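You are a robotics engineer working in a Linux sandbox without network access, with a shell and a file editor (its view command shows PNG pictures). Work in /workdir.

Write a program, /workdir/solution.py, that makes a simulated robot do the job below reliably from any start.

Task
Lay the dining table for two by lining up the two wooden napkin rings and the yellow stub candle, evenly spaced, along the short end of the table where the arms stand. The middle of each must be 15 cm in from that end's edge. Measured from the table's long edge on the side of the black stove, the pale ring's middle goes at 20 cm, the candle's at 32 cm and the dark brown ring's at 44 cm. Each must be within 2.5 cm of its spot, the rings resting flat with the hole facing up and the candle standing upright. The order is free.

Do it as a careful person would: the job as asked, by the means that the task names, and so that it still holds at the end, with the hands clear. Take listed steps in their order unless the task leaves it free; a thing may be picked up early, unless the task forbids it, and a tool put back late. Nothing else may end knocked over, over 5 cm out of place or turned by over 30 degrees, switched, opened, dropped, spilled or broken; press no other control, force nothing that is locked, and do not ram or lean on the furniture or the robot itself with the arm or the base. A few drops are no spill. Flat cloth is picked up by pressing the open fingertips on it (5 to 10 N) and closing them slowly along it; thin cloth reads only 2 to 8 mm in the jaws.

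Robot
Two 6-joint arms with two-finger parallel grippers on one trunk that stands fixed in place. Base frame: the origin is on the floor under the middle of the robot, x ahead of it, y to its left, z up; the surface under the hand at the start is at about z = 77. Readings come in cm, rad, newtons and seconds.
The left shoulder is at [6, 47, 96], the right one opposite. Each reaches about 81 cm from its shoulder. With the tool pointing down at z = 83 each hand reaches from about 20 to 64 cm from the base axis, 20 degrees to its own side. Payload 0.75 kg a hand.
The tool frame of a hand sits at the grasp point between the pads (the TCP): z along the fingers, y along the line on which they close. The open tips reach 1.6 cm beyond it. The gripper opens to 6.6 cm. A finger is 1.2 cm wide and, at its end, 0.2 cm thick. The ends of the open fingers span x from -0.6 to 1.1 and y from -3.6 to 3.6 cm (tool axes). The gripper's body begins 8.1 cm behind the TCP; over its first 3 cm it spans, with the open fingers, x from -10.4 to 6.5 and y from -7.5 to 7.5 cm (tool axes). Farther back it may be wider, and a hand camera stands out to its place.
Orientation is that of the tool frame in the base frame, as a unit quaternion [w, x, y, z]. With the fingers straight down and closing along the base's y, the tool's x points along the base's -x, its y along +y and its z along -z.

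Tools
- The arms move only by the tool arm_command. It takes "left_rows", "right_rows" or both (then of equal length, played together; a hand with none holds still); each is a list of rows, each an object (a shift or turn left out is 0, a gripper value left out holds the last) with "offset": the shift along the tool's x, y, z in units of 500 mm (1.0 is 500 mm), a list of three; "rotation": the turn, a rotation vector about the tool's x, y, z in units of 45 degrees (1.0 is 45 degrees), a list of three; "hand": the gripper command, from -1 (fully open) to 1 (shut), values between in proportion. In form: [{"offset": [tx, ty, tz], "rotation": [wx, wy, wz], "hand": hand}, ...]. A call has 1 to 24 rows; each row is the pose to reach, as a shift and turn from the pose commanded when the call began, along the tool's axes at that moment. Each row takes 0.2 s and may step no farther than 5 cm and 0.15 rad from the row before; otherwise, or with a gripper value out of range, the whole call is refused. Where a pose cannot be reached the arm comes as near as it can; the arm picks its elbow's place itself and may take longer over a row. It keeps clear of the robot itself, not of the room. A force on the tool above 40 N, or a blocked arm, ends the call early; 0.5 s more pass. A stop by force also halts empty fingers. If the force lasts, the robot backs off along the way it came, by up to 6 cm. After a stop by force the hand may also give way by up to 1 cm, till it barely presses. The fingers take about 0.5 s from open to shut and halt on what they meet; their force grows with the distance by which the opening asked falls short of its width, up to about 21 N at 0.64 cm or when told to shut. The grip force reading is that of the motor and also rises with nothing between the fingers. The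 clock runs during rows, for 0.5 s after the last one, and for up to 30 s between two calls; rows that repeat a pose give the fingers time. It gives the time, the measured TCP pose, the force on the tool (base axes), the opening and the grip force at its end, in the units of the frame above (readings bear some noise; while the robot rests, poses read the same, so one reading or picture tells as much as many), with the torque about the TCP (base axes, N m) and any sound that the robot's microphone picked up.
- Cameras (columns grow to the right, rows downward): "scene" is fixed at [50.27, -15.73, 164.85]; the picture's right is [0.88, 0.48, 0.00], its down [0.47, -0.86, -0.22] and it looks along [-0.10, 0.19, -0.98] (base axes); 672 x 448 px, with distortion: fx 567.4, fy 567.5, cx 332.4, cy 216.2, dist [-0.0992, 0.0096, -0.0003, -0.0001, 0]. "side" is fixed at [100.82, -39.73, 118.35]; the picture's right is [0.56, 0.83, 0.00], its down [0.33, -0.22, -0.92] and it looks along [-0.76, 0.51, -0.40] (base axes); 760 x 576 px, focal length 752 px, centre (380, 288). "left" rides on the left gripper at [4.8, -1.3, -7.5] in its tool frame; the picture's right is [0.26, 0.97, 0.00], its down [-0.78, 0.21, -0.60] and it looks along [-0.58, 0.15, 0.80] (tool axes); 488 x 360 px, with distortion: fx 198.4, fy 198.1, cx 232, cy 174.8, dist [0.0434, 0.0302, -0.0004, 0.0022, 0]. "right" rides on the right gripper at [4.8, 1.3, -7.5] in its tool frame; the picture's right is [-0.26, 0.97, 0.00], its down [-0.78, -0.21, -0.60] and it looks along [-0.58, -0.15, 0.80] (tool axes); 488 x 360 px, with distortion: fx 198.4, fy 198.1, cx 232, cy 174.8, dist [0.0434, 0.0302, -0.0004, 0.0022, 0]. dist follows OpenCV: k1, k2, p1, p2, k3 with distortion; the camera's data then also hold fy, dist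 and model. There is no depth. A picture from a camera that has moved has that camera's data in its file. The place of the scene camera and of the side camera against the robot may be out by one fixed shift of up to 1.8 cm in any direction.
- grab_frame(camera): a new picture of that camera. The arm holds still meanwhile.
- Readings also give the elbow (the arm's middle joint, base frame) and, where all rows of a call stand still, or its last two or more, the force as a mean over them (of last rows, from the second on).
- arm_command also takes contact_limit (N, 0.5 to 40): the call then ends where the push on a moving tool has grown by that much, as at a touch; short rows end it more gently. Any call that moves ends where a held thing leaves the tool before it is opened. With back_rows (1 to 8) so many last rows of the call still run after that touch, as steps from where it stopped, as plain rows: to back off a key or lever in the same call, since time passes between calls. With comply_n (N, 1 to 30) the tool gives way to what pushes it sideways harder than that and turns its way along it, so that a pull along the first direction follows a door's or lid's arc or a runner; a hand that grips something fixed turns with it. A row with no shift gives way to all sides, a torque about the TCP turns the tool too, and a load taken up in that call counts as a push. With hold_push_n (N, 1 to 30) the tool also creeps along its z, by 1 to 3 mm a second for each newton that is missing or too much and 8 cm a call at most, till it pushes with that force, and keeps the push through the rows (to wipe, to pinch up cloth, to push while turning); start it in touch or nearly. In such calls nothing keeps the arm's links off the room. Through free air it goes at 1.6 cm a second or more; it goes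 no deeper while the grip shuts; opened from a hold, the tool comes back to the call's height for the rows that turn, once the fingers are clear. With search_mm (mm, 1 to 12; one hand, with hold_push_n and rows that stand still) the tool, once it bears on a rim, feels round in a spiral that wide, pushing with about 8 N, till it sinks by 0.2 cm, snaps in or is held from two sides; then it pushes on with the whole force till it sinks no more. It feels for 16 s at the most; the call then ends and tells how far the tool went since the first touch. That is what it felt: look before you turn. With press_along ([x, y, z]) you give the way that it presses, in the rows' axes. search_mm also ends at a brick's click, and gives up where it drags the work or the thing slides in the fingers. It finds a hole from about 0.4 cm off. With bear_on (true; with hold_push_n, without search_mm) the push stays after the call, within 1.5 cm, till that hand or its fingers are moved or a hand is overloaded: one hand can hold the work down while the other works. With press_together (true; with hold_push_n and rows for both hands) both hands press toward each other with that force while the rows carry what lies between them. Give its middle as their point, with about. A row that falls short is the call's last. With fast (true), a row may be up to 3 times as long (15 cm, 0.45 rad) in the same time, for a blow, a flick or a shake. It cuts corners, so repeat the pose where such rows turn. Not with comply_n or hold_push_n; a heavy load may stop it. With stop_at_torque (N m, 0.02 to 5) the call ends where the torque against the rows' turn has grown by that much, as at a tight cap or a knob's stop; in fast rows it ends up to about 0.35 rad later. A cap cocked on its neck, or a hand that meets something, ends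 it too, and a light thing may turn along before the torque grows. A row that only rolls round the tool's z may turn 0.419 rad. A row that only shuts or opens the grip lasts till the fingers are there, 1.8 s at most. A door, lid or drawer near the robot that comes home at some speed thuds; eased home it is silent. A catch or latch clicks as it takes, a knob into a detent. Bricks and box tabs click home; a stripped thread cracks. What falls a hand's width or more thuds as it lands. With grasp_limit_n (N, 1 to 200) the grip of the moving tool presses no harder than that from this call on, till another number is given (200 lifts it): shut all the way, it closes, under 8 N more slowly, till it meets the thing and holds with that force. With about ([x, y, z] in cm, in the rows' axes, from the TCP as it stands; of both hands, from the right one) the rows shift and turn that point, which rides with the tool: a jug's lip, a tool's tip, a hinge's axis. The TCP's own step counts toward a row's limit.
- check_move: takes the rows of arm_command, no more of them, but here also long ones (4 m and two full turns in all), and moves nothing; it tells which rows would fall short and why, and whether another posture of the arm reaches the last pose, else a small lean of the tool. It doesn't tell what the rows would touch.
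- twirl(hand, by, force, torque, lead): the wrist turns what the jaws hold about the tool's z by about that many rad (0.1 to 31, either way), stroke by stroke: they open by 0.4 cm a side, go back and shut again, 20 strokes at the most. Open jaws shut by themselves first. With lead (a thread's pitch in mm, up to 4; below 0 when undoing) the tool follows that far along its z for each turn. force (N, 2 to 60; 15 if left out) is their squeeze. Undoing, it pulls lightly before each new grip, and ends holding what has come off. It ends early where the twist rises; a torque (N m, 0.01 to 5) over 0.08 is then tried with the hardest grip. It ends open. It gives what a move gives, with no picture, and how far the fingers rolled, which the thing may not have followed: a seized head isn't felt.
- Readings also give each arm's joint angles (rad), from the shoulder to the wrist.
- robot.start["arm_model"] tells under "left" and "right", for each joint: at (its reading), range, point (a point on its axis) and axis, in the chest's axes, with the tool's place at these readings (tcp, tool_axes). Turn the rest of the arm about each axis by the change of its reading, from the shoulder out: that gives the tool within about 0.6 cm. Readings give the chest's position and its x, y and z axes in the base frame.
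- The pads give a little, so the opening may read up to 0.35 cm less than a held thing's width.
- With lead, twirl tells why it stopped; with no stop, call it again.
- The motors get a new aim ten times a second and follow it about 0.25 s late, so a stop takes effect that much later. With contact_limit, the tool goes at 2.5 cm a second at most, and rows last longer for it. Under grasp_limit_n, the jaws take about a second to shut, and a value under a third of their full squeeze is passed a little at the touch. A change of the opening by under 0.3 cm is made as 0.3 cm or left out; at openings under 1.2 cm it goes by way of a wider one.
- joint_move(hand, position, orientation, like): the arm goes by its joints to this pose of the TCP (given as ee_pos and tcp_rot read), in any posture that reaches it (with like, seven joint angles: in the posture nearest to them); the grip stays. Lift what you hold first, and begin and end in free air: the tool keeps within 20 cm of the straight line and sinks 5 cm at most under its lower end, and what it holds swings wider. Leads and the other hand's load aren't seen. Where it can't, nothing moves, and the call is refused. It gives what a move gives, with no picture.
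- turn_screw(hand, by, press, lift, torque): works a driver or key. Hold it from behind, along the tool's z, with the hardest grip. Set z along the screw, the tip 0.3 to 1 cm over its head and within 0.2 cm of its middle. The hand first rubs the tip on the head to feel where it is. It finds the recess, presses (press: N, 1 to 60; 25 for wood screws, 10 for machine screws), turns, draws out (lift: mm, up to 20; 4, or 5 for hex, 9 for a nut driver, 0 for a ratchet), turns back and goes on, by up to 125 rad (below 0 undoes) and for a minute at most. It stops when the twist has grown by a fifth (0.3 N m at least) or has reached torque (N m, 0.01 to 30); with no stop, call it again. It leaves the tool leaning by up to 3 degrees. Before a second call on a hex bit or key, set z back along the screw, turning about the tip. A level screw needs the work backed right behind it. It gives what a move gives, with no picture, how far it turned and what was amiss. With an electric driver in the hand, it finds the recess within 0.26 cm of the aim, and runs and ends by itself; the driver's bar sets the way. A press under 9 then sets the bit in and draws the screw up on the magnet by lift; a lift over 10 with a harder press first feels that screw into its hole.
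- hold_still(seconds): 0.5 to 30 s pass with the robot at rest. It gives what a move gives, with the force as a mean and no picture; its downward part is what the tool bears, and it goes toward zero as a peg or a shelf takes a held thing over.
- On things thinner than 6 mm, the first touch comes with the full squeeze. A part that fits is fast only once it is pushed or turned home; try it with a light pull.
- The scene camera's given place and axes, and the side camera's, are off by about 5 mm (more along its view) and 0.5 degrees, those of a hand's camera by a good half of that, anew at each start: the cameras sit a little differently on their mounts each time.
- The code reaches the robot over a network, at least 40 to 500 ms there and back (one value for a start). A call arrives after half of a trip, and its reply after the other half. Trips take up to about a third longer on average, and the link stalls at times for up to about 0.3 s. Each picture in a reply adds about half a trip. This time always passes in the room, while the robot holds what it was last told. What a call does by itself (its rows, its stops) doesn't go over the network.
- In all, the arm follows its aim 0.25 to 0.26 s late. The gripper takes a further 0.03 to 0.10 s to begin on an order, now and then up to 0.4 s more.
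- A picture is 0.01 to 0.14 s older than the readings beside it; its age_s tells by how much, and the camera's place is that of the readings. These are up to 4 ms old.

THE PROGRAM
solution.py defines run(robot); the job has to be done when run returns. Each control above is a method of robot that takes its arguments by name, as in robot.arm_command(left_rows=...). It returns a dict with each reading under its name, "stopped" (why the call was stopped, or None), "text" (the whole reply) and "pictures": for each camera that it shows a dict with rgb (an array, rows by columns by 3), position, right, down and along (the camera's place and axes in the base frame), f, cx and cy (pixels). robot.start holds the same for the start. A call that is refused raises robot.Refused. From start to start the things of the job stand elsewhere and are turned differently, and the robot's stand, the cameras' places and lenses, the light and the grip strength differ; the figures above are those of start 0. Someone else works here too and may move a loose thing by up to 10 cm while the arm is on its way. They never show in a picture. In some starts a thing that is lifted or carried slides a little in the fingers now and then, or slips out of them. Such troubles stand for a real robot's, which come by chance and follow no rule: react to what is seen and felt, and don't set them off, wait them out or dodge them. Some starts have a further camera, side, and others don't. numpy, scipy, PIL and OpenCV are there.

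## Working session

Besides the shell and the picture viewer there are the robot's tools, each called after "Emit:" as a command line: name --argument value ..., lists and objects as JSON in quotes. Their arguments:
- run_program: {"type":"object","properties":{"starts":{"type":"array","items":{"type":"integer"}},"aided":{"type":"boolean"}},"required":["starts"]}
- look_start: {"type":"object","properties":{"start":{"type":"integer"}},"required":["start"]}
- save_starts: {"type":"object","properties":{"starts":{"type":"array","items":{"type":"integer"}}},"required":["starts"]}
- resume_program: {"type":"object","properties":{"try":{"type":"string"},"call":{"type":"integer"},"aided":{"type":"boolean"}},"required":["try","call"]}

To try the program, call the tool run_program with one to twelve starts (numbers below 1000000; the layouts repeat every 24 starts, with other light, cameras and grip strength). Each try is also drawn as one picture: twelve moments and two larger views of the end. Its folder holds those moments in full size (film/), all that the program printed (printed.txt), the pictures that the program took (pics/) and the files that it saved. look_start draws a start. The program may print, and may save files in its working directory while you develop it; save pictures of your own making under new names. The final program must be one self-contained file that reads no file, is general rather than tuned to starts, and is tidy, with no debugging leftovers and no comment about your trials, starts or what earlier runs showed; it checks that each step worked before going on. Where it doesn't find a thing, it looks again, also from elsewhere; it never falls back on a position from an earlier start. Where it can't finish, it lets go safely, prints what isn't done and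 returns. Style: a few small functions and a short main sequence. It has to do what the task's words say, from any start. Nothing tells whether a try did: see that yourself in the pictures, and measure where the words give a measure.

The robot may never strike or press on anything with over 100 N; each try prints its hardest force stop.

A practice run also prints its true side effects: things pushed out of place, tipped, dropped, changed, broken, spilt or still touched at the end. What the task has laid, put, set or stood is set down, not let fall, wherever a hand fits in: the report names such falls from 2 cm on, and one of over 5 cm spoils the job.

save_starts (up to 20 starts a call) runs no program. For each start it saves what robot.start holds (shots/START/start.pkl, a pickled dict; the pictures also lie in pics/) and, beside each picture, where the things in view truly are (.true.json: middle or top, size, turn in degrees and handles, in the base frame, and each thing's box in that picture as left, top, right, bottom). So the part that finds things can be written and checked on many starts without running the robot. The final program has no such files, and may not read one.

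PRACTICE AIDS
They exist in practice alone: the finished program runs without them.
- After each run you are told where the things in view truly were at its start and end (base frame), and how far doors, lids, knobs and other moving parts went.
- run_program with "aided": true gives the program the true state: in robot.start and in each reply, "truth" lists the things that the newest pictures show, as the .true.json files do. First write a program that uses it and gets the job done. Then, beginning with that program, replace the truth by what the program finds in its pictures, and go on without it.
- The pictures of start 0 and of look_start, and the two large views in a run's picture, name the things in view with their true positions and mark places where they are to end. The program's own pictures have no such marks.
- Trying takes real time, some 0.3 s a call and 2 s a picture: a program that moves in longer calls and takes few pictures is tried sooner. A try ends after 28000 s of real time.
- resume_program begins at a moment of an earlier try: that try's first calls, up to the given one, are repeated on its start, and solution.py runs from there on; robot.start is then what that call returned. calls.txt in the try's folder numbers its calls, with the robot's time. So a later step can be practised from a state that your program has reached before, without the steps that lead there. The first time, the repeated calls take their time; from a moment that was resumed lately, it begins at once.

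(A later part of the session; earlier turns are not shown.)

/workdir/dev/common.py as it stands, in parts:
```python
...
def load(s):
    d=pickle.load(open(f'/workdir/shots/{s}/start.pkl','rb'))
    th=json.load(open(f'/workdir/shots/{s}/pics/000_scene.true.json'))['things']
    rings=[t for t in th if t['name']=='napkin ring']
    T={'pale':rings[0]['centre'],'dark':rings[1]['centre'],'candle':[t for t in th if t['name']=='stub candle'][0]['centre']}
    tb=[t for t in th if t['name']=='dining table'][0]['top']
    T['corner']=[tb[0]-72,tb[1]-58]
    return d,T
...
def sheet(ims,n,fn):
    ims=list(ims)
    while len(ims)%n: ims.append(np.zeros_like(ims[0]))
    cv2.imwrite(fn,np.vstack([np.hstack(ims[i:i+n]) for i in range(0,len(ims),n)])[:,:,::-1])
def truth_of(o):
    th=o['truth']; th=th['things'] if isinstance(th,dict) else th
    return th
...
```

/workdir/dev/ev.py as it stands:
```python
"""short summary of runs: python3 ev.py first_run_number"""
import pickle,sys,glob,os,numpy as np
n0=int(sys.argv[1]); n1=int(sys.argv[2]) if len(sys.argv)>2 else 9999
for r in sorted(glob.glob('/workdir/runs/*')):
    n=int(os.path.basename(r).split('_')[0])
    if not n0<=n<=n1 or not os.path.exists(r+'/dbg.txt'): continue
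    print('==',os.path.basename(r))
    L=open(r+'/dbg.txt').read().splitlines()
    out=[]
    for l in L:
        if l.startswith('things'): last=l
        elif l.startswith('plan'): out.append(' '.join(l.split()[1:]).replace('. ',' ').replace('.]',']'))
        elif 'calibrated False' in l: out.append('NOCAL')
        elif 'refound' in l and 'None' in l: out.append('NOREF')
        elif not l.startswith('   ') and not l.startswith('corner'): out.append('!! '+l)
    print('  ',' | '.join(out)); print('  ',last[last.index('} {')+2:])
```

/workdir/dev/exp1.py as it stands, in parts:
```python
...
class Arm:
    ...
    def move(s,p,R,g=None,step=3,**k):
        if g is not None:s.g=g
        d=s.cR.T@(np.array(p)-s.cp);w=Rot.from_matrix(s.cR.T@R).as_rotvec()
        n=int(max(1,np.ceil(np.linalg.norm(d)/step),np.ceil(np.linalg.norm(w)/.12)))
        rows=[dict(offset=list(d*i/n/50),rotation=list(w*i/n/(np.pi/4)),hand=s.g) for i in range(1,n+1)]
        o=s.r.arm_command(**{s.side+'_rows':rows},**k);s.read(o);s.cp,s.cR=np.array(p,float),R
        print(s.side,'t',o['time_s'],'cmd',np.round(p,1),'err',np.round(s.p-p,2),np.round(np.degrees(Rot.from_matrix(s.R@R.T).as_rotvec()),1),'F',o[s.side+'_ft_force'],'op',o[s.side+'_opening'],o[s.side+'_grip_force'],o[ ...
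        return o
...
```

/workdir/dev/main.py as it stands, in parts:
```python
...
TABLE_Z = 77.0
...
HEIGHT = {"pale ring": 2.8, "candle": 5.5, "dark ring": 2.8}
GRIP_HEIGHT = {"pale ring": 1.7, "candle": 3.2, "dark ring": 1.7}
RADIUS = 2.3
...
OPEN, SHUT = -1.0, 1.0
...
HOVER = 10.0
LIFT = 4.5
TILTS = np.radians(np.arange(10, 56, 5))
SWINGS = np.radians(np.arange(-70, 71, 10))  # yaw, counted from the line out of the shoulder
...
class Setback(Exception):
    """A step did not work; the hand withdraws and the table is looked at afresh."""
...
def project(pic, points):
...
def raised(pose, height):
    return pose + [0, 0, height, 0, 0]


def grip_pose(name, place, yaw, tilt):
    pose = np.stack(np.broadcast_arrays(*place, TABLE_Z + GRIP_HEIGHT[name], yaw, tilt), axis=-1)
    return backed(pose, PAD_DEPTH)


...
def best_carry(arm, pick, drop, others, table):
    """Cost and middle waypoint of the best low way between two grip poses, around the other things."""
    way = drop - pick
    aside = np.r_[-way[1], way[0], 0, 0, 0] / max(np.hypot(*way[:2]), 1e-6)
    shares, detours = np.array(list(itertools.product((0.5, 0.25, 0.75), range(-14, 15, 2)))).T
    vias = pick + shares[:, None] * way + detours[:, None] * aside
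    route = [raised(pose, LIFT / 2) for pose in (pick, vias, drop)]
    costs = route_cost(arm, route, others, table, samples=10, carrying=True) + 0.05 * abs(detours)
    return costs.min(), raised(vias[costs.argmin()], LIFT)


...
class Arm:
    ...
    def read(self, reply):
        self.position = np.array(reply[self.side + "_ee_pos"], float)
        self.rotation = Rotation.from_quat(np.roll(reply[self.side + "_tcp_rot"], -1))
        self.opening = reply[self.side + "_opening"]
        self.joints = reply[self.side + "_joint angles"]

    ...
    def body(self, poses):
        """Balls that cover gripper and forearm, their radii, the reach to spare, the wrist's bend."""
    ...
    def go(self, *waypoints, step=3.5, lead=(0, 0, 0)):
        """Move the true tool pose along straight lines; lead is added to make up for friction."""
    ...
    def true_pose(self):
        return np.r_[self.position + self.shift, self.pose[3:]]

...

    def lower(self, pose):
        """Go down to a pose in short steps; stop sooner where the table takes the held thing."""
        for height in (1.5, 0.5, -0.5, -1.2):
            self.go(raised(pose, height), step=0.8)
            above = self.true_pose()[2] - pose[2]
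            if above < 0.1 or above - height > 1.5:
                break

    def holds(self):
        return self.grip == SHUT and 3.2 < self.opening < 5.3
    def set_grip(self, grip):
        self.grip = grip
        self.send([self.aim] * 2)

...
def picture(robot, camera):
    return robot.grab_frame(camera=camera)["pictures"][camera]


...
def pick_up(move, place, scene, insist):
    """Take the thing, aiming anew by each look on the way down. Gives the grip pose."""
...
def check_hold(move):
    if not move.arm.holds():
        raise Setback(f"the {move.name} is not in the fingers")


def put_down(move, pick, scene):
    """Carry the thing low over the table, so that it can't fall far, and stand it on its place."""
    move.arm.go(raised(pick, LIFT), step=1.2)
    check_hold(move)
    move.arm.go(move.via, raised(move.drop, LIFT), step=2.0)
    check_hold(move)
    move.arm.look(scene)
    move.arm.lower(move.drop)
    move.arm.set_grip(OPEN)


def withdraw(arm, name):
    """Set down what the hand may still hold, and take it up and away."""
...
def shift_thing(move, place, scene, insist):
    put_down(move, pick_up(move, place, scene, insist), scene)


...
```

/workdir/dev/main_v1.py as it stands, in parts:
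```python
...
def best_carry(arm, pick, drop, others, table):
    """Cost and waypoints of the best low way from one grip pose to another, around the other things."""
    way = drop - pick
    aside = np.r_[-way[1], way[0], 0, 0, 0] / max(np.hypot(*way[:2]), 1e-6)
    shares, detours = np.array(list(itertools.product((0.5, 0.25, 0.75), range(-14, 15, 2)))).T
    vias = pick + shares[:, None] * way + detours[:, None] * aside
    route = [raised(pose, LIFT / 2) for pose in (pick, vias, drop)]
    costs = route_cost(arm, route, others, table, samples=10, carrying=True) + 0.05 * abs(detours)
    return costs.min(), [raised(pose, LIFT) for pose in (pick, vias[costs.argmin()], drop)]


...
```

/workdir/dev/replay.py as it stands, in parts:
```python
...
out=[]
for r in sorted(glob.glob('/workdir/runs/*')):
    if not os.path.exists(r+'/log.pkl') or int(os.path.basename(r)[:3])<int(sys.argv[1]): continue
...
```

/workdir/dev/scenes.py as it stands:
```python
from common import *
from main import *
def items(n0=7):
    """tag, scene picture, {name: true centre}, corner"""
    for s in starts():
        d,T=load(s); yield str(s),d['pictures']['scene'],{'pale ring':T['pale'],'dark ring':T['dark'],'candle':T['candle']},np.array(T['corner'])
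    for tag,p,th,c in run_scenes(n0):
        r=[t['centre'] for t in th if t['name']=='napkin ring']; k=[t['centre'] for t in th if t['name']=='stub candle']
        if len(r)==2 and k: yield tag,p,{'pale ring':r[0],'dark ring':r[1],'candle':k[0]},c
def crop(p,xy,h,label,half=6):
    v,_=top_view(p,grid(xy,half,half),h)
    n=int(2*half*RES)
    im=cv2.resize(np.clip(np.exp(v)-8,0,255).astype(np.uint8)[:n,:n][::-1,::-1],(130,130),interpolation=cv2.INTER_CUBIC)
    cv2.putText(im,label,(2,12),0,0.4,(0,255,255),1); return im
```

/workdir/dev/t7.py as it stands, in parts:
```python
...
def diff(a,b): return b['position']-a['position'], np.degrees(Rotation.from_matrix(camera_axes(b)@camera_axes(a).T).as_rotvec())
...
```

```bash
cd /workdir/dev; python3 ev.py 9; cut -c1-200 ../runs/009_start8/dbg.txt | awk '/^plan.*candle/{p=1} p' | head -50
```

```text
== 009_start11
   0.1 right pale ring [47 15] [41 15] [44 -9] | 0.8 right dark ring [48 35] [57 35] [49 -0] | 0.7 left candle [-14 20] [-54 20] [51 7]
   {'pale ring': 0.36, 'dark ring': 0.37, 'candle': 0.3}
== 009_start15
   1.0 right pale ring [47 30] [ 2 30] [ 49 -10] | 0.7 right dark ring [31 30] [50 30] [54 -5] | 10.3 left candle [-14 50] [-23 50] [53 -5] | 0.1 right candle [44 15] [42 15] [48 -8]
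   {'pale ring': 0.4, 'dark ring': 0.54, 'candle': 0.58}
== 009_start26
   0.7 right dark ring [36 30] [55 30] [53 -7] | NOCAL | NOREF | !! the dark ring is no longer where it was seen | 0.4 right dark ring [42 25] [55 25] [47 -1] | 2.6 right pale ring [43 40] [-23 40] [ 46 -14] | 13.0 left candle [22 55] [-16 55] [49 -3] | NOCAL | NOCAL | 0.1 right candle [46 10] [47 10] [43 -8]
   {'pale ring': 0.35, 'dark ring': 0.65, 'candle': 0.54}
== 009_start28
   2.9 right pale ring [69 30] [ 1 30] [46 -6] | NOREF | !! the pale ring is no longer where it was seen | 0.1 right pale ring [53 15] [41 15] [42 -8] | 0.3 left candle [-44 20] [-54 20] [44 3] | 4.3 right dark ring [40 30] [57 30] [49 2]
   {'pale ring': 0.33, 'dark ring': 0.41, 'candle': 0.65}
== 009_start3
   2.3 right pale ring [24 40] [-23 40] [ 49 -10] | 0.8 left candle [-13 30] [-56 30] [43 2] | 1.6 right dark ring [35 25] [54 25] [47 1]
   {'pale ring': 0.51, 'dark ring': 0.27, 'candle': 0.33}
== 009_start46
   0.1 right pale ring [41 10] [32 10] [ 49 -15] | 1.0 right dark ring [42 30] [50 30] [50 -8] | 1.2 right candle [40 35] [22 35] [53 -6]
   {'pale ring': 1.01, 'dark ring': 0.43, 'candle': 0.21}
== 009_start5
   0.1 right pale ring [49 15] [41 15] [43 -9] | 1.1 right dark ring [60 40] [57 40] [49 1] | 1.3 left candle [-38 40] [-23 40] [51 1]
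   {'pale ring': 0.5, 'dark ring': 0.51, 'candle': 0.31}
== 009_start8
   1.3 right pale ring [53 30] [-4 30] [44 -7] | NOREF | !! the pale ring is no longer where it was seen | 0.2 right pale ring [60 20] [36 20] [40 -6] | 4.3 left candle [23 55] [-16 55] [57 11] | NOCAL | !! the left arm was stopped: stopped in row 14 (left hand): the held thing left the tool; the commanded pose is now the measured one | 2.3 left dark ring [-30 40] [-9 40] [47 4] | NOCAL | !! Not done: the candle is not found upright.
   {'pale ring': 0.44, 'dark ring': 0.58}
plan 4.3 left candle [23. 55.] [-16.  55.] [57. 11.]
   [65.4] left aim [54.  12.7 92.9] err [-0.32 -0.1   0.19] rot [-0.5  0.6 -0.4] F [-12.7, 16.0, -0.1] op 6.6 j [-1.08  1.1   1.74] None
   left calibrated True [ 1.38  2.59 -0.04] [-1.2  1.   2.7]
   [67.2] left aim [52.9 11.9 86.3] err [ 0.23 -0.02  0.78] rot [-0.7 -0.3  0.7] F [3.3, -4.6, 5.0] op 6.6 j [-1.14  1.06  1.88] None
   left calibrated True [ 1.08  2.55 -0.3 ] [-0.4 -0.3  2.5]
   refound [62.18 17.83] [0.37 0.22]
   [68.8] left aim [57.3 13.8 83.7] err [-0.31 -0.02  0.3 ] rot [-0.  -0.   0.3] F [-14.5, 15.2, 4.8] op 6.6 j [-1.14  0.99  1.84] None
   left calibrated False [ 1.08  2.55 -0.3 ] [-0.4 -0.3  2.5]
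   refound [62.18 17.83] [-0.53 -0.23]
   [70.7] left aim [60.2 14.9 80.8] err [-0.29 -0.11  0.18] rot [-0.4  0.2  0.4] F [-16.4, 14.6, 7.1] op 6.6 j [-1.16  0.94  1.82] None
   [71.6] left aim [60.5 15.  80.6] err [-0.24 -0.08  0.27] rot [-0.4  0.   0.2] F [-17.6, 14.5, 6.6] op 6.6 j [-1.16  0.94  1.81] None
   [73.5] left aim [60.5 15.  80.6] err [-0.11 -0.18  0.26] rot [-0.5 -0.1  0.1] F [-10.8, 9.5, 5.9] op 3.93 j [-1.16  0.93  1.81] None
   [75.0] left aim [60.2 14.9 85.3] err [-0.12  0.14 -2.22] rot [1.  1.5 0. ] F [19.2, -17.0, -9.4] op 3.93 j [-1.1   0.97  1.72] None
   [78.6] left aim [41.7 -9.9 85.3] err [3.43 4.53 0.06] rot [0.4 0.  7. ] F [6.3, -12.4, -0.3] op 0.0 j [-1.11  0.83  1.61] stopped in row 14 (left hand): the held thing left the tool; the commanded 
the left arm was stopped: stopped in row 14 (left hand): the held thing left the tool; the commanded pose is now the measured one
   [81.1] left aim [37.3 -3.2 98.1] err [ 0.23  0.04 -1.05] rot [ 0.8 -0.3  0.2] F [7.8, -18.7, -3.9] op 0.0 j [-1.06  0.86  1.5 ] None
   [84.5] left aim [  7.9  17.2 105.3] err [ 0.09 -0.07 -0.35] rot [-0.2 -1.2  0.6] F [2.2, -11.1, 1.2] op 6.55 j [-0.02  1.52  0.02] None
   [88.4] left aim [ 31.9   2.5 105.3] err [-0.4   0.4   0.58] rot [-0.6 -0.3 -0.6] F [-9.8, 19.3, -10.6] op 6.55 j [-0.2   1.45  0.74] None
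   left calibrated True [0.52 1.39 0.29] [-0.6  1.7  1.6]
   [91.8] left aim [  8.5  18.3 104.7] err [ 0.06 -0.11 -0.14] rot [-0.5 -1.1  0.6] F [1.0, -13.1, 3.4] op 6.55 j [-0.05  1.5   0.04] None
   [95.7] right aim [ 34.6 -14.9 104.2] err [-0.48 -0.29  0.08] rot [-0.3 -0.1  0.3] F [-9.8, -12.5, -5.2] op 6.6 j [-0.22  1.28  0.68] None
   right calibrated True [-0.15  0.38  1.4 ] [1.6 2.4 1.1]
   [99.0] right aim [  9.2 -20.1 103.6] err [ 0.21  0.19 -0.36] rot [-0.5 -1.  -0.7] F [1.8, 14.7, 3.3] op 6.6 j [-0.06  1.49  0.07] None
   [102.7] right aim [ 42.2  -3.4 103.6] err [-0.34 -0.02  0.17] rot [-0.2  0.   0.5] F [-16.3, -22.7, -11.1] op 6.6 j [-0.24  1.52  0.66] None
   right calibrated True [0.13 0.64 1.39] [1.5 2.3 2.1]
   [106.0] right aim [  8.9 -20.4 103.6] err [ 0.3   0.36 -0.32] rot [-0.2 -1.1 -0.4] F [0.5, 13.8, 2.8] op 6.6 j [-0.06  1.49  0.09] None
things {'dark ring': [59.4, 2.5], 'pale ring': [43.3, -19.9]} {'dark ring': 16.39, 'pale ring': 0.44}
plan 2.3 left dark ring [-30.  40.] [-9. 40.] [47.  4.]
   [110.4] left aim [53.1  4.5 93.5] err [-0.45  0.3   0.62] rot [-0.1  0.2 -0.2] F [-13.8, 14.2, 0.9] op 6.55 j [-0.31  0.6   0.43] None
   left calibrated True [1.67 1.67 0.12] [-1.5  1.7  2. ]
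   [112.2] left aim [51.9  4.2 86.6] err [0.24 0.15 1.37] rot [-1.1 -0.5  0.5] F [3.1, -3.1, 6.2] op 6.55 j [-0.46  0.45  0.6 ] None
   left calibrated True [ 1.93  1.92 -0.11] [-1.7  1.4  2.2]
   refound [59.45  2.5 ] [0.18 0.04]
   [113.8] left aim [54.6  2.4 83. ] err [-0.24  0.22  0.76] rot [-0.8 -0.1  0.1] F [-16.9, 16.2, 2.0] op 6.55 j [-0.41  0.46  0.54] None
   left calibrated True [ 1.89  1.92 -0.18] [-1.8  1.9  1.1]
   refound [59.45  2.5 ] [0.15 0.  ]
   [115.8] left aim [57.4  0.7 79.3] err [-0.14  0.    0.89] rot [-0.5 -0.1 -0.1] F [-19.6, 21.0, 5.0] op 6.55 j [-0.4   0.51  0.52] None
   [116.7] left aim [57.6  0.7 78.5] err [-0.04 -0.18  1.47] rot [-0.9 -0.3  0.1] F [-16.1, 15.4, 8.4] op 6.57 j [-0.39  0.51  0.52] None
   [117.5] left aim [57.5  0.9 78. ] err [ 0.15 -0.45  1.88] rot [-1.4 -0.7  0. ] F [3.7, -6.0, 6.9] op 6.57 j [-0.4   0.5   0.52] None
   [119.5] left aim [57.5  0.9 78. ] err [ 0.21 -0.39  1.73] rot [-1.4 -0.9 -0.2] F [-11.9, 10.8, 7.2] op 4.3 j [-0.41  0.49  0.52] None
   [121.2] left aim [57.4  0.7 83.8] err [-0.38  0.56 -2.47] rot [1.2 1.7 0.3] F [0.7, -0.7, -8.7] op 4.41 j [-0.35  0.59  0.46] None
   [123.8] left aim [41.   2.7 83.8] err [ 0.28  0.31 -0.97] rot [0.8 0.2 0.1] F [9.7, -15.8, -8.8] op 4.29 j [-0.95  0.74  1.56] None
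   left calibrated False [ 1.89  1.92 -0.18] [-1.8  1.9  1.1]
   [125.5] left aim [41.   2.7 80.8] err [ 0.38 -0.09  1.36] rot [-0.9 -0.7  0.5] F [2.4, -4.0, 5.0] op 4.29 j [-1.    0.71  1.64] None
   [126.6] left aim [41.   2.7 79.8] err [ 0.41 -0.09  1.48] rot [-1.  -0.9  0.5] F [0.1, -3.0, 7.8] op 4.29 j [-1.03  0.7   1.67] None
   [127.6] left aim [41.   2.7 78.8] err [ 0.72 -0.16  2.14] rot [-1.3 -1.5  0.3] F [-3.8, 9.1, 11.7] op 4.3 j [-1.06  0.69  1.7 ] None
   [128.9] left aim [41.   2.7 78.8] err [0.44 0.1  1.13] rot [-0.7 -0.7  0.6] F [-1.6, 3.8, 5.0] op 6.58 j [-1.05  0.69  1.7 ] None
   [131.3] left aim [34.6  3.6 93.4] err [ 0.24  0.05 -0.8 ] rot [ 0.3 -0.1  0.2] F [7.3, -16.8, -3.7] op 6.58 j [-0.84  0.92  1.49] None
   [134.8] left aim [  7.1  17.8 105.2] err [ 0.07  0.14 -0.68] rot [ 0.9 -1.4  0.7] F [-0.1, -1.1, -9.4] op 6.58 j [-0.06  1.55  0.1 ] None
   [138.6] left aim [ 31.1   3.1 105.2] err [-0.39  0.44  0.55] rot [-0.6 -0.5 -0.4] F [-8.6, 19.3, -9.0] op 6.58 j [-0.26  1.44  0.8 ] None
```

View /workdir/runs/009_start8/film.png

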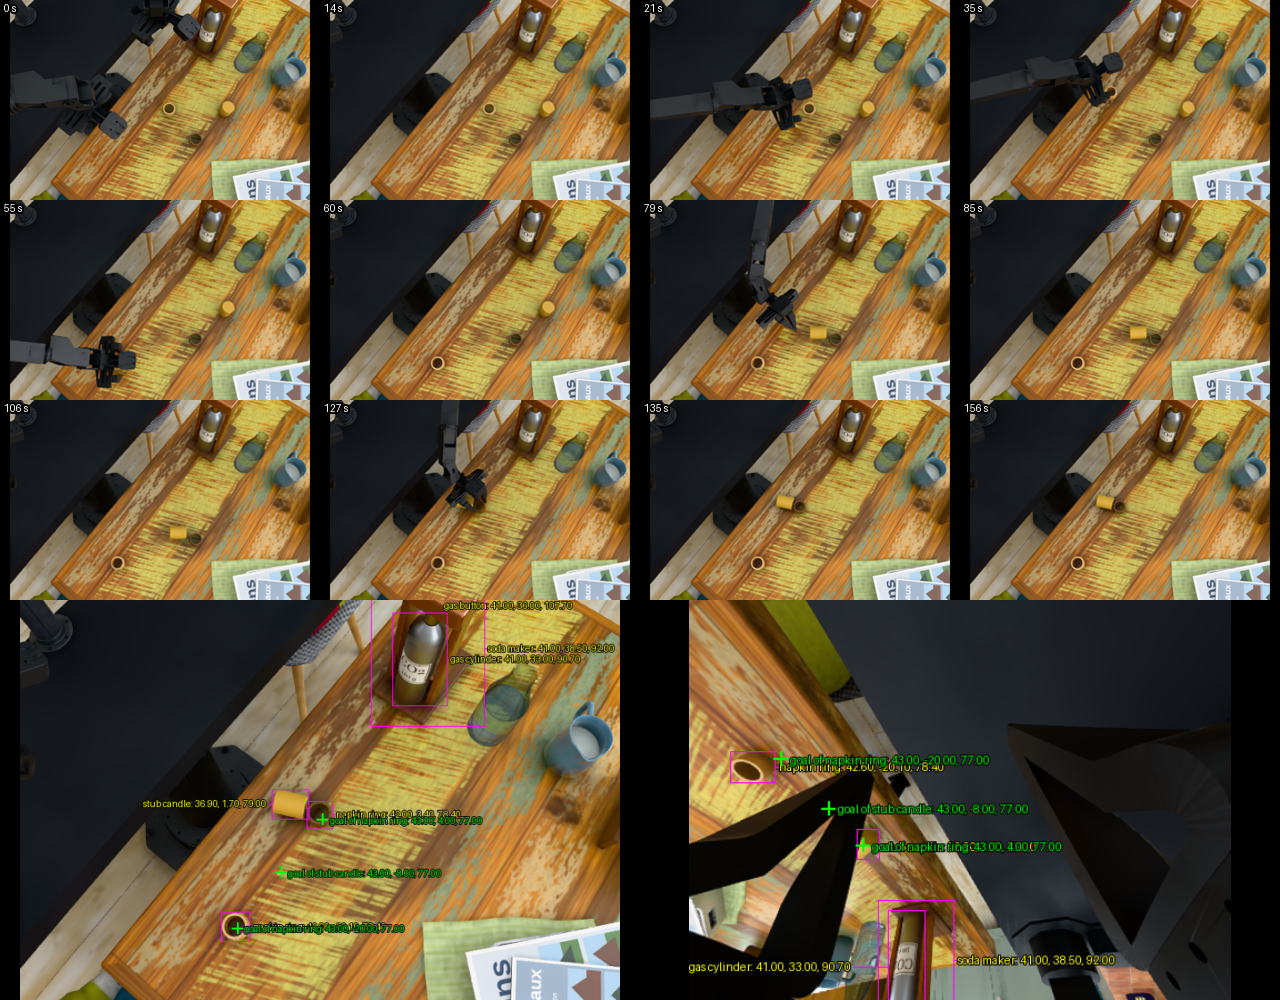

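```bash
cd /workdir/dev; python3 - <<'EOF'
from scenes import *
log=pickle.load(open('/workdir/runs/009_start8/log.pkl','rb'))
m=log[0][2]['arm_model']['left']
for k in m: print(k,np.round(m[k],2).tolist())
ims=[]
for i,(n,k,o) in enumerate(log):
    if n=='grab_frame' and i>40:
        c=[t for t in truth_of(o) if t['name']=='stub candle']
        if c and (k['camera']=='scene' or len(ims)<4):
            print(i,k,c[0])
            p=o['pictures'][k['camera']]
            u,v=project(p,np.array(c[0]['centre'])); h=40
            im=cv2.getRectSubPix(p['rgb'],(2*h,2*h),(float(u),float(v))); ims.append(cv2.resize(im,(320,320),interpolation=cv2.INTER_CUBIC))
sheet(ims,4,'m1.png')
EOF
sed -n 36,48p ../runs/009_start8/calls.txt | cut -c1-150
```

```text
at [0.9, 0.24, 0.0, 1.36, -0.0, 1.55, 0.89]
range [[-3.05, 3.05], [-1.82, 1.22], [0.0, 0.0], [0.03, 3.11], [-3.05, 3.05], [-1.83, 2.2], [-3.05, 3.05]]
point [[6.0, 47.0, -4.8], [6.0, 47.0, 0.0], [6.0, 47.0, 0.0], [14.12, 36.86, 27.69], [26.61, 21.25, 27.05], [32.85, 13.45, 26.74], [32.78, 13.57, 16.26]]
axis [[0.0, 0.0, -1.0], [0.78, 0.62, 0.0], [0.0, 0.0, 0.0], [0.78, 0.62, 0.0], [-0.62, 0.78, 0.03], [0.78, 0.62, 0.0], [0.01, -0.01, 1.0]]
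36 57.1 s arm_command
37 59.7 s arm_command
38 59.9 s grab_frame
39 65.4 s arm_command
40 65.6 s grab_frame
41 67.2 s arm_command
42 67.4 s grab_frame
43 68.8 s arm_command
44 69.0 s grab_frame
45 70.7 s arm_command
46 71.6 s arm_command
47 71.7 s grab_frame
48 73.5 s arm_commandTraceback (most recent call last):
  File "<stdin>", line 4, in <module>
    return _wrapfunc(a, 'round', decimals=decimals, out=out)
    return _wrapit(obj, method, *args, **kwds)
    result = getattr(arr, method)(*args, **kwds)
numpy._core._exceptions._UFuncOutputCastingError: Cannot cast ufunc 'multiply' output from dtype('float64') to dtype('bool') with casting rule 'same_kind'
```

View /workdir/dev/m1.png

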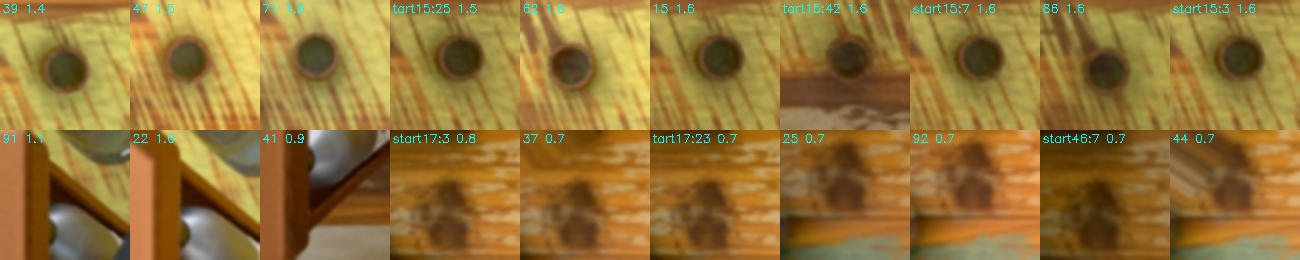

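```bash
cd /workdir/dev; cat > t23.py <<'EOF'
from scenes import *
import sys
log=pickle.load(open(sys.argv[1]+'/log.pkl','rb'))
ims=[]
for i,(n,k,o) in enumerate(log):
    if n=='grab_frame' and i>int(sys.argv[2]) and len(ims)<8:
        c=[t for t in truth_of(o) if t['name']=='stub candle']
        if c:
            print(i,k,c[0])
            p=o['pictures'][k['camera']]
            u,v=project(p,np.array(c[0]['centre'])); h=40
            im=cv2.getRectSubPix(p['rgb'],(2*h,2*h),(float(u),float(v))); ims.append(cv2.resize(im,(320,320),interpolation=cv2.INTER_CUBIC))
sheet(ims,4,'m1.png')
EOF
python3 t23.py ../runs/009_start8 50
```

```text
53 {'camera': 'scene'} {'name': 'stub candle', 'centre': [52.3, -0.1, 79.0], 'size': [4.2, 4.0, 5.5], 'yaw': -51.0, 'tilt': 90, 'foot_top_z': [76.4, 81.6]}
55 {'camera': 'left'} {'name': 'stub candle', 'centre': [52.3, -0.1, 79.0], 'size': [4.2, 4.0, 5.5], 'yaw': -51.0, 'tilt': 90, 'foot_top_z': [76.4, 81.6]}
58 {'camera': 'right'} {'name': 'stub candle', 'centre': [52.3, -0.1, 79.0], 'size': [4.2, 4.0, 5.5], 'yaw': -51.0, 'tilt': 90, 'foot_top_z': [76.4, 81.6]}
61 {'camera': 'right'} {'name': 'stub candle', 'centre': [52.3, -0.1, 79.0], 'size': [4.2, 4.0, 5.5], 'yaw': -51.0, 'tilt': 90, 'foot_top_z': [76.4, 81.6]}
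64 {'camera': 'left'} {'name': 'stub candle', 'centre': [52.3, -0.1, 79.0], 'size': [4.2, 4.0, 5.5], 'yaw': -51.0, 'tilt': 90, 'foot_top_z': [76.4, 81.6]}
66 {'camera': 'left'} {'name': 'stub candle', 'centre': [52.3, -0.1, 79.0], 'size': [4.2, 4.0, 5.5], 'yaw': -51.0, 'tilt': 90, 'foot_top_z': [76.4, 81.6]}
68 {'camera': 'left'} {'name': 'stub candle', 'centre': [52.3, -0.1, 79.0], 'size': [4.2, 4.0, 5.5], 'yaw': -51.0, 'tilt': 90, 'foot_top_z': [76.4, 81.6]}
72 {'camera': 'left'} {'name': 'stub candle', 'centre': [52.3, -0.2, 79.0], 'size': [4.2, 4.0, 5.5], 'yaw': -51.0, 'tilt': 90, 'foot_top_z': [76.6, 81.5]}
```

View /workdir/dev/m1.png

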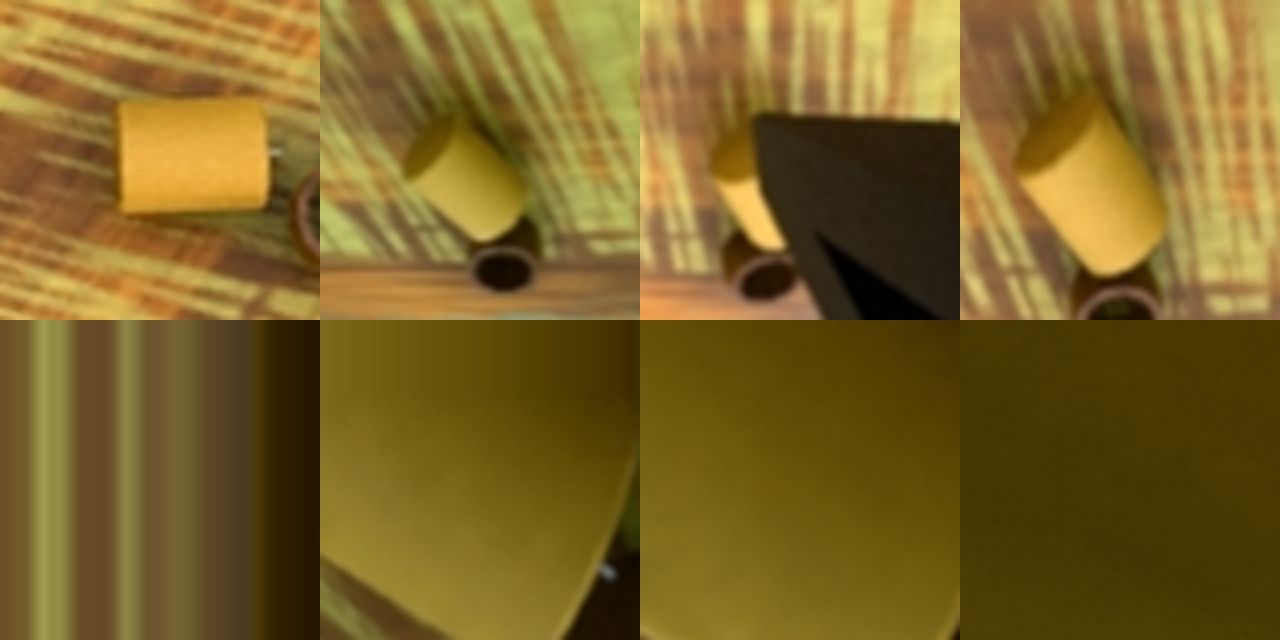

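```bash
cd /workdir/dev; cat > logwrap.py <<'EOF'


class _Log:
    """Development only: keeps every call and reply; can feed the first replies from an earlier log."""
    def __init__(s, robot, old=None):
        s.r = robot; s.Refused = robot.Refused
        s.old = old or [('start', {}, robot.start)]
        s.start = s.old[0][2]; s.log = s.old[:1]
    def __getattr__(s, name):
        f = getattr(s.r, name)
        def g(**k):
            i = len(s.log)
            if i < len(s.old):
                assert s.old[i][0] == name, (i, name, s.old[i][0])
                out = s.old[i][2]
                if i == len(s.old) - 1:
                    print('---- live from here'); exec(_LIVE, globals())
            else:
                out = f(**k)
            s.log.append((name, k, out)); return out
        return g

_RESUME = None
_LIVE = ''
_run = run
def run(robot):
    import pickle, contextlib
    old = pickle.load(open('/workdir/runs/%s/log.pkl' % _RESUME[0], 'rb'))[:_RESUME[1] + 1] if _RESUME else None
    w = _Log(robot, old)
    try:
        with open('dbg.txt', 'w') as f, contextlib.redirect_stdout(f):
            _run(w)
    finally:
        pickle.dump(w.log, open('log.pkl', 'wb'))
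EOF
cat > exp_carry.py <<'EOF'

def put_down(move, pick, scene):
    a = move.arm
    if _FORCE:
        a.robot.arm_command(**{a.side + "_rows": [{"hand": 1.0}] * 2}, grasp_limit_n=_FORCE)
    try:
        a.go(raised(pick, _LIFT), step=1.2)
        a.go(raised(move.via, _LIFT - LIFT), raised(move.drop, _LIFT), step=_STEP)
        a.lower(move.drop); a.set_grip(OPEN)
    except Setback as e:
        print(e)
    withdraw(a, move.name)
    picture(a.robot, "scene")
    raise Setback("experiment over")
EOF
cat > mkexp.sh <<'EOF'
#!/bin/bash
# mkexp.sh run call step lift force
cd /workdir/dev
python3 - "$@" <<'PY'
import sys
run,call,step,lift,force=sys.argv[1:]
live=open('exp_carry.py').read().replace('raise Setback("experiment over")','raise _Over')
s=open('main.py').read()+open('logwrap.py').read()
s=s.replace('_RESUME = None',f'_RESUME = ({run!r}, {call})\n_STEP, _LIFT, _FORCE = {step}, {lift}, {force}\nclass _Over(Exception): pass').replace("_LIVE = ''",f'_LIVE = {live!r}')
s=s.replace("            _run(w)\n","            _run(w)\n    except _Over:\n        pass\n")
s=s.replace("    put_down(move, pick_up(move, place, scene, insist), scene)","    pick = pick_up(move, place, scene, insist)\n    put_down(move, pick, scene)")
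open('../solution.py','w').write(s)
PY
EOF
chmod +x mkexp.sh; ./mkexp.sh 009_start8 48 0.6 4.5 0
```

```text
(no output)
```

Emit:
resume_program --try "009_start8" --call 48 --aided true

```text
start 8: the program ran to its end; ended at 103 s after 9 calls; force stops 0; side effects: none; picture: runs/010_start8/film.png
truly, at the start (base frame, cm): napkin ring middle [45.1, 4.7, 78.4], turned -55.0 degrees; dining table top [100.0, 18.0, 77.0], turned 90.0 degrees; stub candle middle [61.0, 16.4, 79.7], turned -52.0 degrees; napkin ring middle [58.4, 1.6, 78.4], turned -114.0 degrees; gas button middle [41.0, 36.0, 107.7], slid to -0.0 (shut 0.0, open 0.4); gas cylinder middle [41.0, 33.0, 90.7], turned 0.0 degrees; soda maker middle [41.0, 38.5, 92.0], turned -180.0 degrees; soda flask middle [57.0, 36.0, 87.0], turned 90.0 degrees
truly, at the end (base frame, cm): napkin ring middle [42.6, -20.1, 78.4], turned -57.0 degrees; dining table top [100.0, 18.0, 77.0], turned 90.0 degrees; stub candle middle [43.8, -9.5, 79.7], turned -87.0 degrees; napkin ring middle [58.4, 1.6, 78.4], turned -114.0 degrees; gas button middle [41.0, 36.0, 107.7], slid to -0.0 (shut 0.0, open 0.4); gas cylinder middle [41.0, 33.0, 90.7], turned 0.0 degrees; soda maker middle [41.0, 38.5, 92.0], turned -180.0 degrees
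truly, parts that move: gas button slides from 0 (shut) to 4 (open) mm: -0 at the start, -0 to -0 on the way, -0 at the end; churn lid turns from 0 (shut) to 100 (open) degrees: -0 at the start, -0 to -0 on the way, -0 at the end; churn crank turns from 0 (shut) to 360 (open) degrees: -0 at the start, -0 to -0 on the way, -0 at the end
```

```bash
cd /workdir/dev; sed -n '/live from/,$p' ../runs/010_start8/dbg.txt | cut -c1-220; cat ../runs/010_start8/printed.txt; python3 - <<'EOF'
from common import *
log=pickle.load(open('/workdir/runs/009_start8/log.pkl','rb'))
print(log[50][2]['text'])
EOF
```

```text
---- live from here
   [73.5] left aim [60.5 15.  80.6] err [-0.11 -0.18  0.26] rot [-0.5 -0.1  0.1] F [-10.8, 9.5, 5.9] op 3.93 j [-1.16  0.93  1.81] None
   [81.0] left aim [60.2 14.9 85.3] err [-0.12  0.13 -2.24] rot [ 0.9  1.6 -0. ] F [19.3, -16.2, -9.2] op 3.93 j [-1.1   0.97  1.72] None
   [86.4] left aim [52.1  3.7 85.3] err [-0.07  0.41 -1.99] rot [1.7 1.1 0.4] F [11.2, -16.9, -7.6] op 3.92 j [-1.14  0.88  1.71] None
   [92.0] left aim [43.5 -7.6 85.3] err [0.16 0.3  0.08] rot [0.4 0.1 0.3] F [-9.5, 22.0, 4.0] op 3.9 j [-1.1   0.82  1.57] None
   [93.6] left aim [41.7 -9.9 85.3] err [0.25 0.33 0.15] rot [ 0.5 -0.   0.4] F [-9.3, 25.7, 3.4] op 3.9 j [-1.07  0.81  1.52] None
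   [95.1] left aim [41.7 -9.9 82.3] err [ 0.46 -0.09  1.94] rot [-0.3 -1.4  0.2] F [-6.8, 11.9, 12.1] op 3.9 j [-1.13  0.79  1.57] None
   [96.3] left aim [41.7 -9.9 82.3] err [ 0.29 -0.    0.73] rot [-0.2 -0.3  0.2] F [-1.7, 1.8, 3.9] op 6.6 j [-1.12  0.78  1.58] None
   [98.8] left aim [33.9 -7.7 95. ] err [ 0.17 -0.05 -1.81] rot [ 1.5  0.4 -0. ] F [7.2, -23.4, -3.7] op 6.6 j [-1.03  0.93  1.53] None
   [102.2] left aim [  7.9  17.2 105.3] err [ 0.19 -0.45 -0.33] rot [ 0.3 -0.8  0.6] F [1.7, -13.6, 2.8] op 6.6 j [-0.01  1.53  0.02] None
time_s: 78.6
left_ee_pos: [45.18, -5.38, 85.35]
left_tcp_rot: [0.456, 0.089, 0.885, -0.039]
left_ft_force: [6.3, -12.4, -0.3]
left_ft_torque: [-0.16, 0.15, -0.17]
left_opening: 0.0
left_grip_force: 19.4
left_joint angles: [1.133, 0.913, 0.0, 1.094, -1.114, 0.827, 1.606]
left_elbow: [17.6, 22.21, 109.6]
right_ee_pos: [8.58, -19.67, 104.12]
right_tcp_rot: [0.0, -0.673, 0.739, -0.022]
right_ft_force: [0.5, 1.4, 1.0]
right_ft_torque: [-0.12, -0.06, 0.04]
right_opening: 6.6
right_grip_force: 0.1
right_joint angles: [1.501, -0.257, 0.0, 1.908, -0.033, 1.52, 0.024]
right_elbow: [5.92, -48.79, 126.49]
left joints allow a turn about the tool's z of: [4.538, -1.396]
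chest position: [-0.02, -0.01, 96.0]
chest axes: [[1.0, 0.0, 0.0], [0.0, 1.0, 0.0], [0.0, 0.0, 1.0]]
stopped in row 14 (left hand): the held thing left the tool; the commanded pose is now the measured one
```

```bash
cd /workdir/dev; python3 - <<'EOF'
s=open('main.py').read()
def rep(a,b,new):
    global s
    i=s.index(a); j=s.index(b,i) if b else len(s)
    s=s[:i]+new+s[j:]
s=s.replace("LIFT = 4.5\n","LIFT = 1.6\nSAG = 2.3  # how far friction keeps a hand under its command while the shoulder rises\n")
s=s.replace('GRIP_HEIGHT = {"pale ring": 1.7, "candle": 3.2, "dark ring": 1.7}','GRIP_HEIGHT = {"pale ring": (1.6, 1.8), "candle": (2.2, 3.2), "dark ring": (1.6, 1.8)}  # steep, most tilted')
s=s.replace('''    pose = np.stack(np.broadcast_arrays(*place, TABLE_Z + GRIP_HEIGHT[name], yaw, tilt), axis=-1)
''','''    height = np.interp(abs(tilt), TILTS[[-4, -1]], GRIP_HEIGHT[name])
    pose = np.stack(np.broadcast_arrays(*place, TABLE_Z + height, yaw, tilt), axis=-1)
''')
s=s.replace("raised(pose, LIFT / 2) for pose","raised(pose, LIFT) for pose").replace("return costs.min(), raised(vias[costs.argmin()], LIFT)","return costs.min(), vias[costs.argmin()]")
s=s.replace('''    def lower(self, pose):''','''    def glide(self, *waypoints):
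        """Rise to the first pose and move slowly through the others, truly keeping their height."""
        self.go(raised(waypoints[0], SAG), step=1.0)
        sag = np.clip(self.pose[2] - self.true_pose()[2], 1.0, 3.0)
        poses = np.concatenate([np.linspace(a, b, int(np.linalg.norm((b - a)[:3]) / 0.7) + 2)[1:]
                                for a, b in zip(waypoints, waypoints[1:])])
        drawing_in = np.diff(self.body(np.r_[[waypoints[0]], poses])[2]) > 0
        poses[:, 2] += sag * drawing_in
        for k in range(0, len(poses), 3):  # DEBUG
            self.go(*poses[k:k + 3])  # DEBUG
            print("   lift", round(self.true_pose()[2] - waypoints[0][2] + LIFT, 2), drawing_in[k:k + 3])  # DEBUG
        self.go(*poses[-1:])

    def lower(self, pose):''')
s=s.replace('''    move.arm.go(raised(pick, LIFT), step=1.2)
    check_hold(move)
    move.arm.go(move.via, raised(move.drop, LIFT), step=2.0)
''','''    move.arm.glide(*(raised(pose, LIFT) for pose in (pick, move.via, move.drop)))
''')
s=s.replace("for height in (1.5, 0.5, -0.5, -1.2):","for height in (0.4, -0.5, -1.2):")
open('main.py','w').write(s)
EOF
cat main.py logwrap.py > ../solution.py
```

```text
(no output)
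```

Emit:
run_program --starts '[8,9]' --aided true

```text
start 8: the program ran to its end; ended at 170 s after 126 calls; force stops 0; side effects: none; picture: runs/011_start8/film.png
truly, at the start (base frame, cm): napkin ring middle [45.1, 4.7, 78.4], turned -55.0 degrees; dining table top [100.0, 18.0, 77.0], turned 90.0 degrees; stub candle middle [61.0, 16.4, 79.7], turned -52.0 degrees; napkin ring middle [58.4, 1.6, 78.4], turned -114.0 degrees; gas button middle [41.0, 36.0, 107.7], slid to -0.0 (shut 0.0, open 0.4); gas cylinder middle [41.0, 33.0, 90.7], turned 0.0 degrees; soda maker middle [41.0, 38.5, 92.0], turned -180.0 degrees; soda flask middle [57.0, 36.0, 87.0], turned 90.0 degrees
truly, at the end (base frame, cm): napkin ring middle [42.0, -19.7, 78.4], turned -103.0 degrees; stub candle middle [43.4, -7.9, 79.7], turned -88.0 degrees; napkin ring middle [41.8, 3.4, 78.4], turned -86.0 degrees; gas button middle [41.0, 36.0, 107.7], slid to -0.0 (shut 0.0, open 0.4); gas cylinder middle [41.0, 33.0, 90.7], turned 0.0 degrees; soda maker middle [41.0, 38.5, 92.0], turned -180.0 degrees
truly, parts that move: gas button slides from 0 (shut) to 4 (open) mm: -0 at the start, -0 to -0 on the way, -0 at the end; churn lid turns from 0 (shut) to 100 (open) degrees: -0 at the start, -0 to -0 on the way, -0 at the end

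start 9: the program ran to its end; ended at 152 s after 100 calls; force stops 0; side effects: none; picture: runs/011_start9/film.png
truly, at the start (base frame, cm): napkin ring middle [39.9, 0.8, 78.4], turned -128.0 degrees; dining table top [100.0, 23.0, 77.0], turned 90.0 degrees; stub candle middle [48.9, 21.4, 79.7], turned -111.0 degrees; napkin ring middle [56.8, -3.6, 78.4], turned -82.0 degrees; gas button middle [41.0, 41.0, 107.7], slid to -0.0 (shut 0.0, open 0.4); gas cylinder middle [41.0, 38.0, 90.7], turned 0.0 degrees; soda maker middle [41.0, 43.5, 92.0], turned -180.0 degrees
truly, at the end (base frame, cm): napkin ring middle [43.0, -14.3, 78.4], turned -142.0 degrees; stub candle middle [43.0, -2.8, 79.7], turned 176.0 degrees; napkin ring middle [43.3, 9.2, 78.4], turned -67.0 degrees; gas cylinder middle [41.0, 38.0, 90.7], turned 0.0 degrees; soda maker middle [41.0, 43.5, 92.0], turned -180.0 degrees
truly, parts that move: gas button slides from 0 (shut) to 4 (open) mm: -0 at the start, -0 to -0 on the way, -0 at the end
```

```bash
cd /workdir/dev; for r in 011_start8 011_start9; do python3 - <<EOF
L=open('/workdir/runs/$r/dbg.txt').read().splitlines()
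out='';op=''
for l in L:
    if l.startswith('plan'): print(out); print(l); out=''
    elif ' op ' in l: op=l.split(' op ')[1].split()[0]; err=l.split('err ')[1].split(']')[0].split()[-1]; last=l
    if l.startswith('   lift'): out+=f" {l.split()[1]}{'i' if 'True]' in l else 'o'}"
    elif not l.startswith('   ') and not l.startswith(('plan','corner')): print(out); out=''; print(l[:200])
EOF
done
```

```text
things {'pale ring': [45.7, 5.7], 'dark ring': [59.5, 2.5], 'candle': [62.2, 17.9]} {'pale ring': 25.29, 'dark ring': 16.4, 'candle': 31.62}

plan 1.3 right pale ring [53. 30.] [-4. 30.] [44. -7.]
 2.32i 2.55i 2.56i 2.76i 2.85i 2.94i 3.08i 3.24i 3.34i 3.42i 3.41i 3.45i 3.6i
things {'pale ring': [42.7, -19.4], 'dark ring': [59.4, 2.5], 'candle': [62.2, 17.8]} {'pale ring': 0.53, 'dark ring': 16.38, 'candle': 31.58}

plan 4.4 left candle [23. 55.] [-16.  55.] [55. 13.]
 1.58i 1.69i 1.81i 1.83i 2.0o 1.88o 1.88o 1.88o 1.89o 1.89o 1.88o 1.91o 1.89o 1.88o 1.92o 1.88o
things {'pale ring': [42.7, -19.4], 'dark ring': [59.5, 2.5], 'candle': [44.2, -9.0]} {'pale ring': 0.53, 'dark ring': 16.41, 'candle': 1.82}

plan 0.1 right candle [45. 10.] [47. 10.] [44. -8.]
 1.93o 1.93o
things {'pale ring': [42.7, -19.4], 'dark ring': [59.5, 2.5], 'candle': [44.2, -7.3]} {'pale ring': 0.54, 'dark ring': 16.41, 'candle': 0.98}

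plan 2.5 left dark ring [-30.  45.] [ 1. 45.] [51.  4.]
 1.78i 1.87i 2.03i 2.13i 2.18i 2.28i 2.38i 2.48i 2.44i
things {'pale ring': [42.7, -19.4], 'dark ring': [42.3, 4.3], 'candle': [44.2, -7.3]} {'pale ring': 0.53, 'dark ring': 0.87, 'candle': 0.96}

things {'pale ring': [39.6, -0.1], 'dark ring': [56.5, -4.5], 'candle': [48.8, 20.6]} {'pale ring': 15.64, 'dark ring': 19.04, 'candle': 24.83}

plan 0.1 right pale ring [54. 15.] [41. 15.] [41. -8.]
 2.08i 2.15i 2.32i 2.32i 2.41i 2.5i 2.61i 2.66i
things {'pale ring': [42.7, -15.3], 'dark ring': [56.6, -4.6], 'candle': [48.8, 20.6]} {'pale ring': 0.23, 'dark ring': 19.06, 'candle': 24.82}

plan 0.9 right dark ring [40. 35.] [57. 35.] [49.  2.]
 1.73i 1.77i 1.72i 1.92o 1.87o 1.88o 1.95o 1.89o 1.83o 1.9o
things {'pale ring': [42.7, -15.3], 'dark ring': [43.1, 8.4], 'candle': [48.8, 20.6]} {'pale ring': 0.23, 'dark ring': 0.38, 'candle': 24.83}

plan 1.4 left candle [18. 25.] [-54.  25.] [51.  7.]
 1.68o 1.77o 1.72o 1.66o 1.87o 1.72o 2.0i 2.06i 1.99o 1.92o 1.75o 1.78o 1.82o 1.78o
things {'pale ring': [42.7, -15.3], 'dark ring': [43.1, 8.4], 'candle': [42.8, -3.7]} {'pale ring': 0.23, 'dark ring': 0.39, 'candle': 0.32}
```

```bash
cd /workdir/dev; python3 - <<'EOF'
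s=open('main.py').read()
i=s.index("        poses[:, 2] += sag * drawing_in"); j=s.index("    def lower(self")
s=s[:i]+'''        reach = np.linalg.norm(poses[:, :2] - self.shoulder[:2], axis=-1)
        poses[:, 2] += 0.85 * sag * (reach / reach[0]) ** 2 * drawing_in
        self.go(*poses)
        print("   lift", round(self.true_pose()[2] - waypoints[-1][2] + LIFT, 2), drawing_in[-1], round(sag, 2))  # DEBUG

'''+s[j:]
open('main.py','w').write(s)
EOF
cat main.py logwrap.py > ../solution.py
cat > ev.py <<'EOF'
"""short summary of runs: python3 ev.py first_run_number [last]"""
import pickle,sys,glob,os,numpy as np
n0=int(sys.argv[1]); n1=int(sys.argv[2]) if len(sys.argv)>2 else 9999
for r in sorted(glob.glob('/workdir/runs/*')):
    n=int(os.path.basename(r).split('_')[0])
    if not n0<=n<=n1 or not os.path.exists(r+'/dbg.txt'): continue
    L=open(r+'/dbg.txt').read().splitlines()
    out=[];last='} {'
    for l in L:
        if l.startswith('things'): last=l
        elif l.startswith('plan'):
            w=l.replace('[',' ').replace(']',' ').split(); k=5 if w[4]=='ring' else 4
            out.append(f"| {w[2][0].upper()}{w[3][0]} c{float(w[1]):.0f} t{float(w[k+1]):.0f}")
        elif 'calibrated False' in l: out.append('nc')
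        elif 'refound' in l and 'None' in l: out.append('NOREF')
        elif l.startswith('   lift'): out.append('h'+l.split()[1][:3])
        elif l.startswith('   down'): out.append('d'+l.split()[1])
        elif not l.startswith('   ') and not l.startswith('corner'): out.append('!!'+l.replace('the ','').replace('; commanded pose is now measured one','')[:70])
    print(os.path.basename(r),' '.join(out),'=>',[float(x.split(':')[1].strip(' }')) for x in last[last.index('} {')+2:].split(',') if ':' in x])
EOF
python3 - <<'EOF'
s=open('/workdir/dev/main.py').read()
s=s.replace('''above - height > 1.5:
                break
''','''above - height > 1.5:
                break
        print("   down", round(above, 1))  # DEBUG
''')
open('/workdir/dev/main.py','w').write(s)
EOF
cat main.py logwrap.py > ../solution.py
```

```text
(no output)
```

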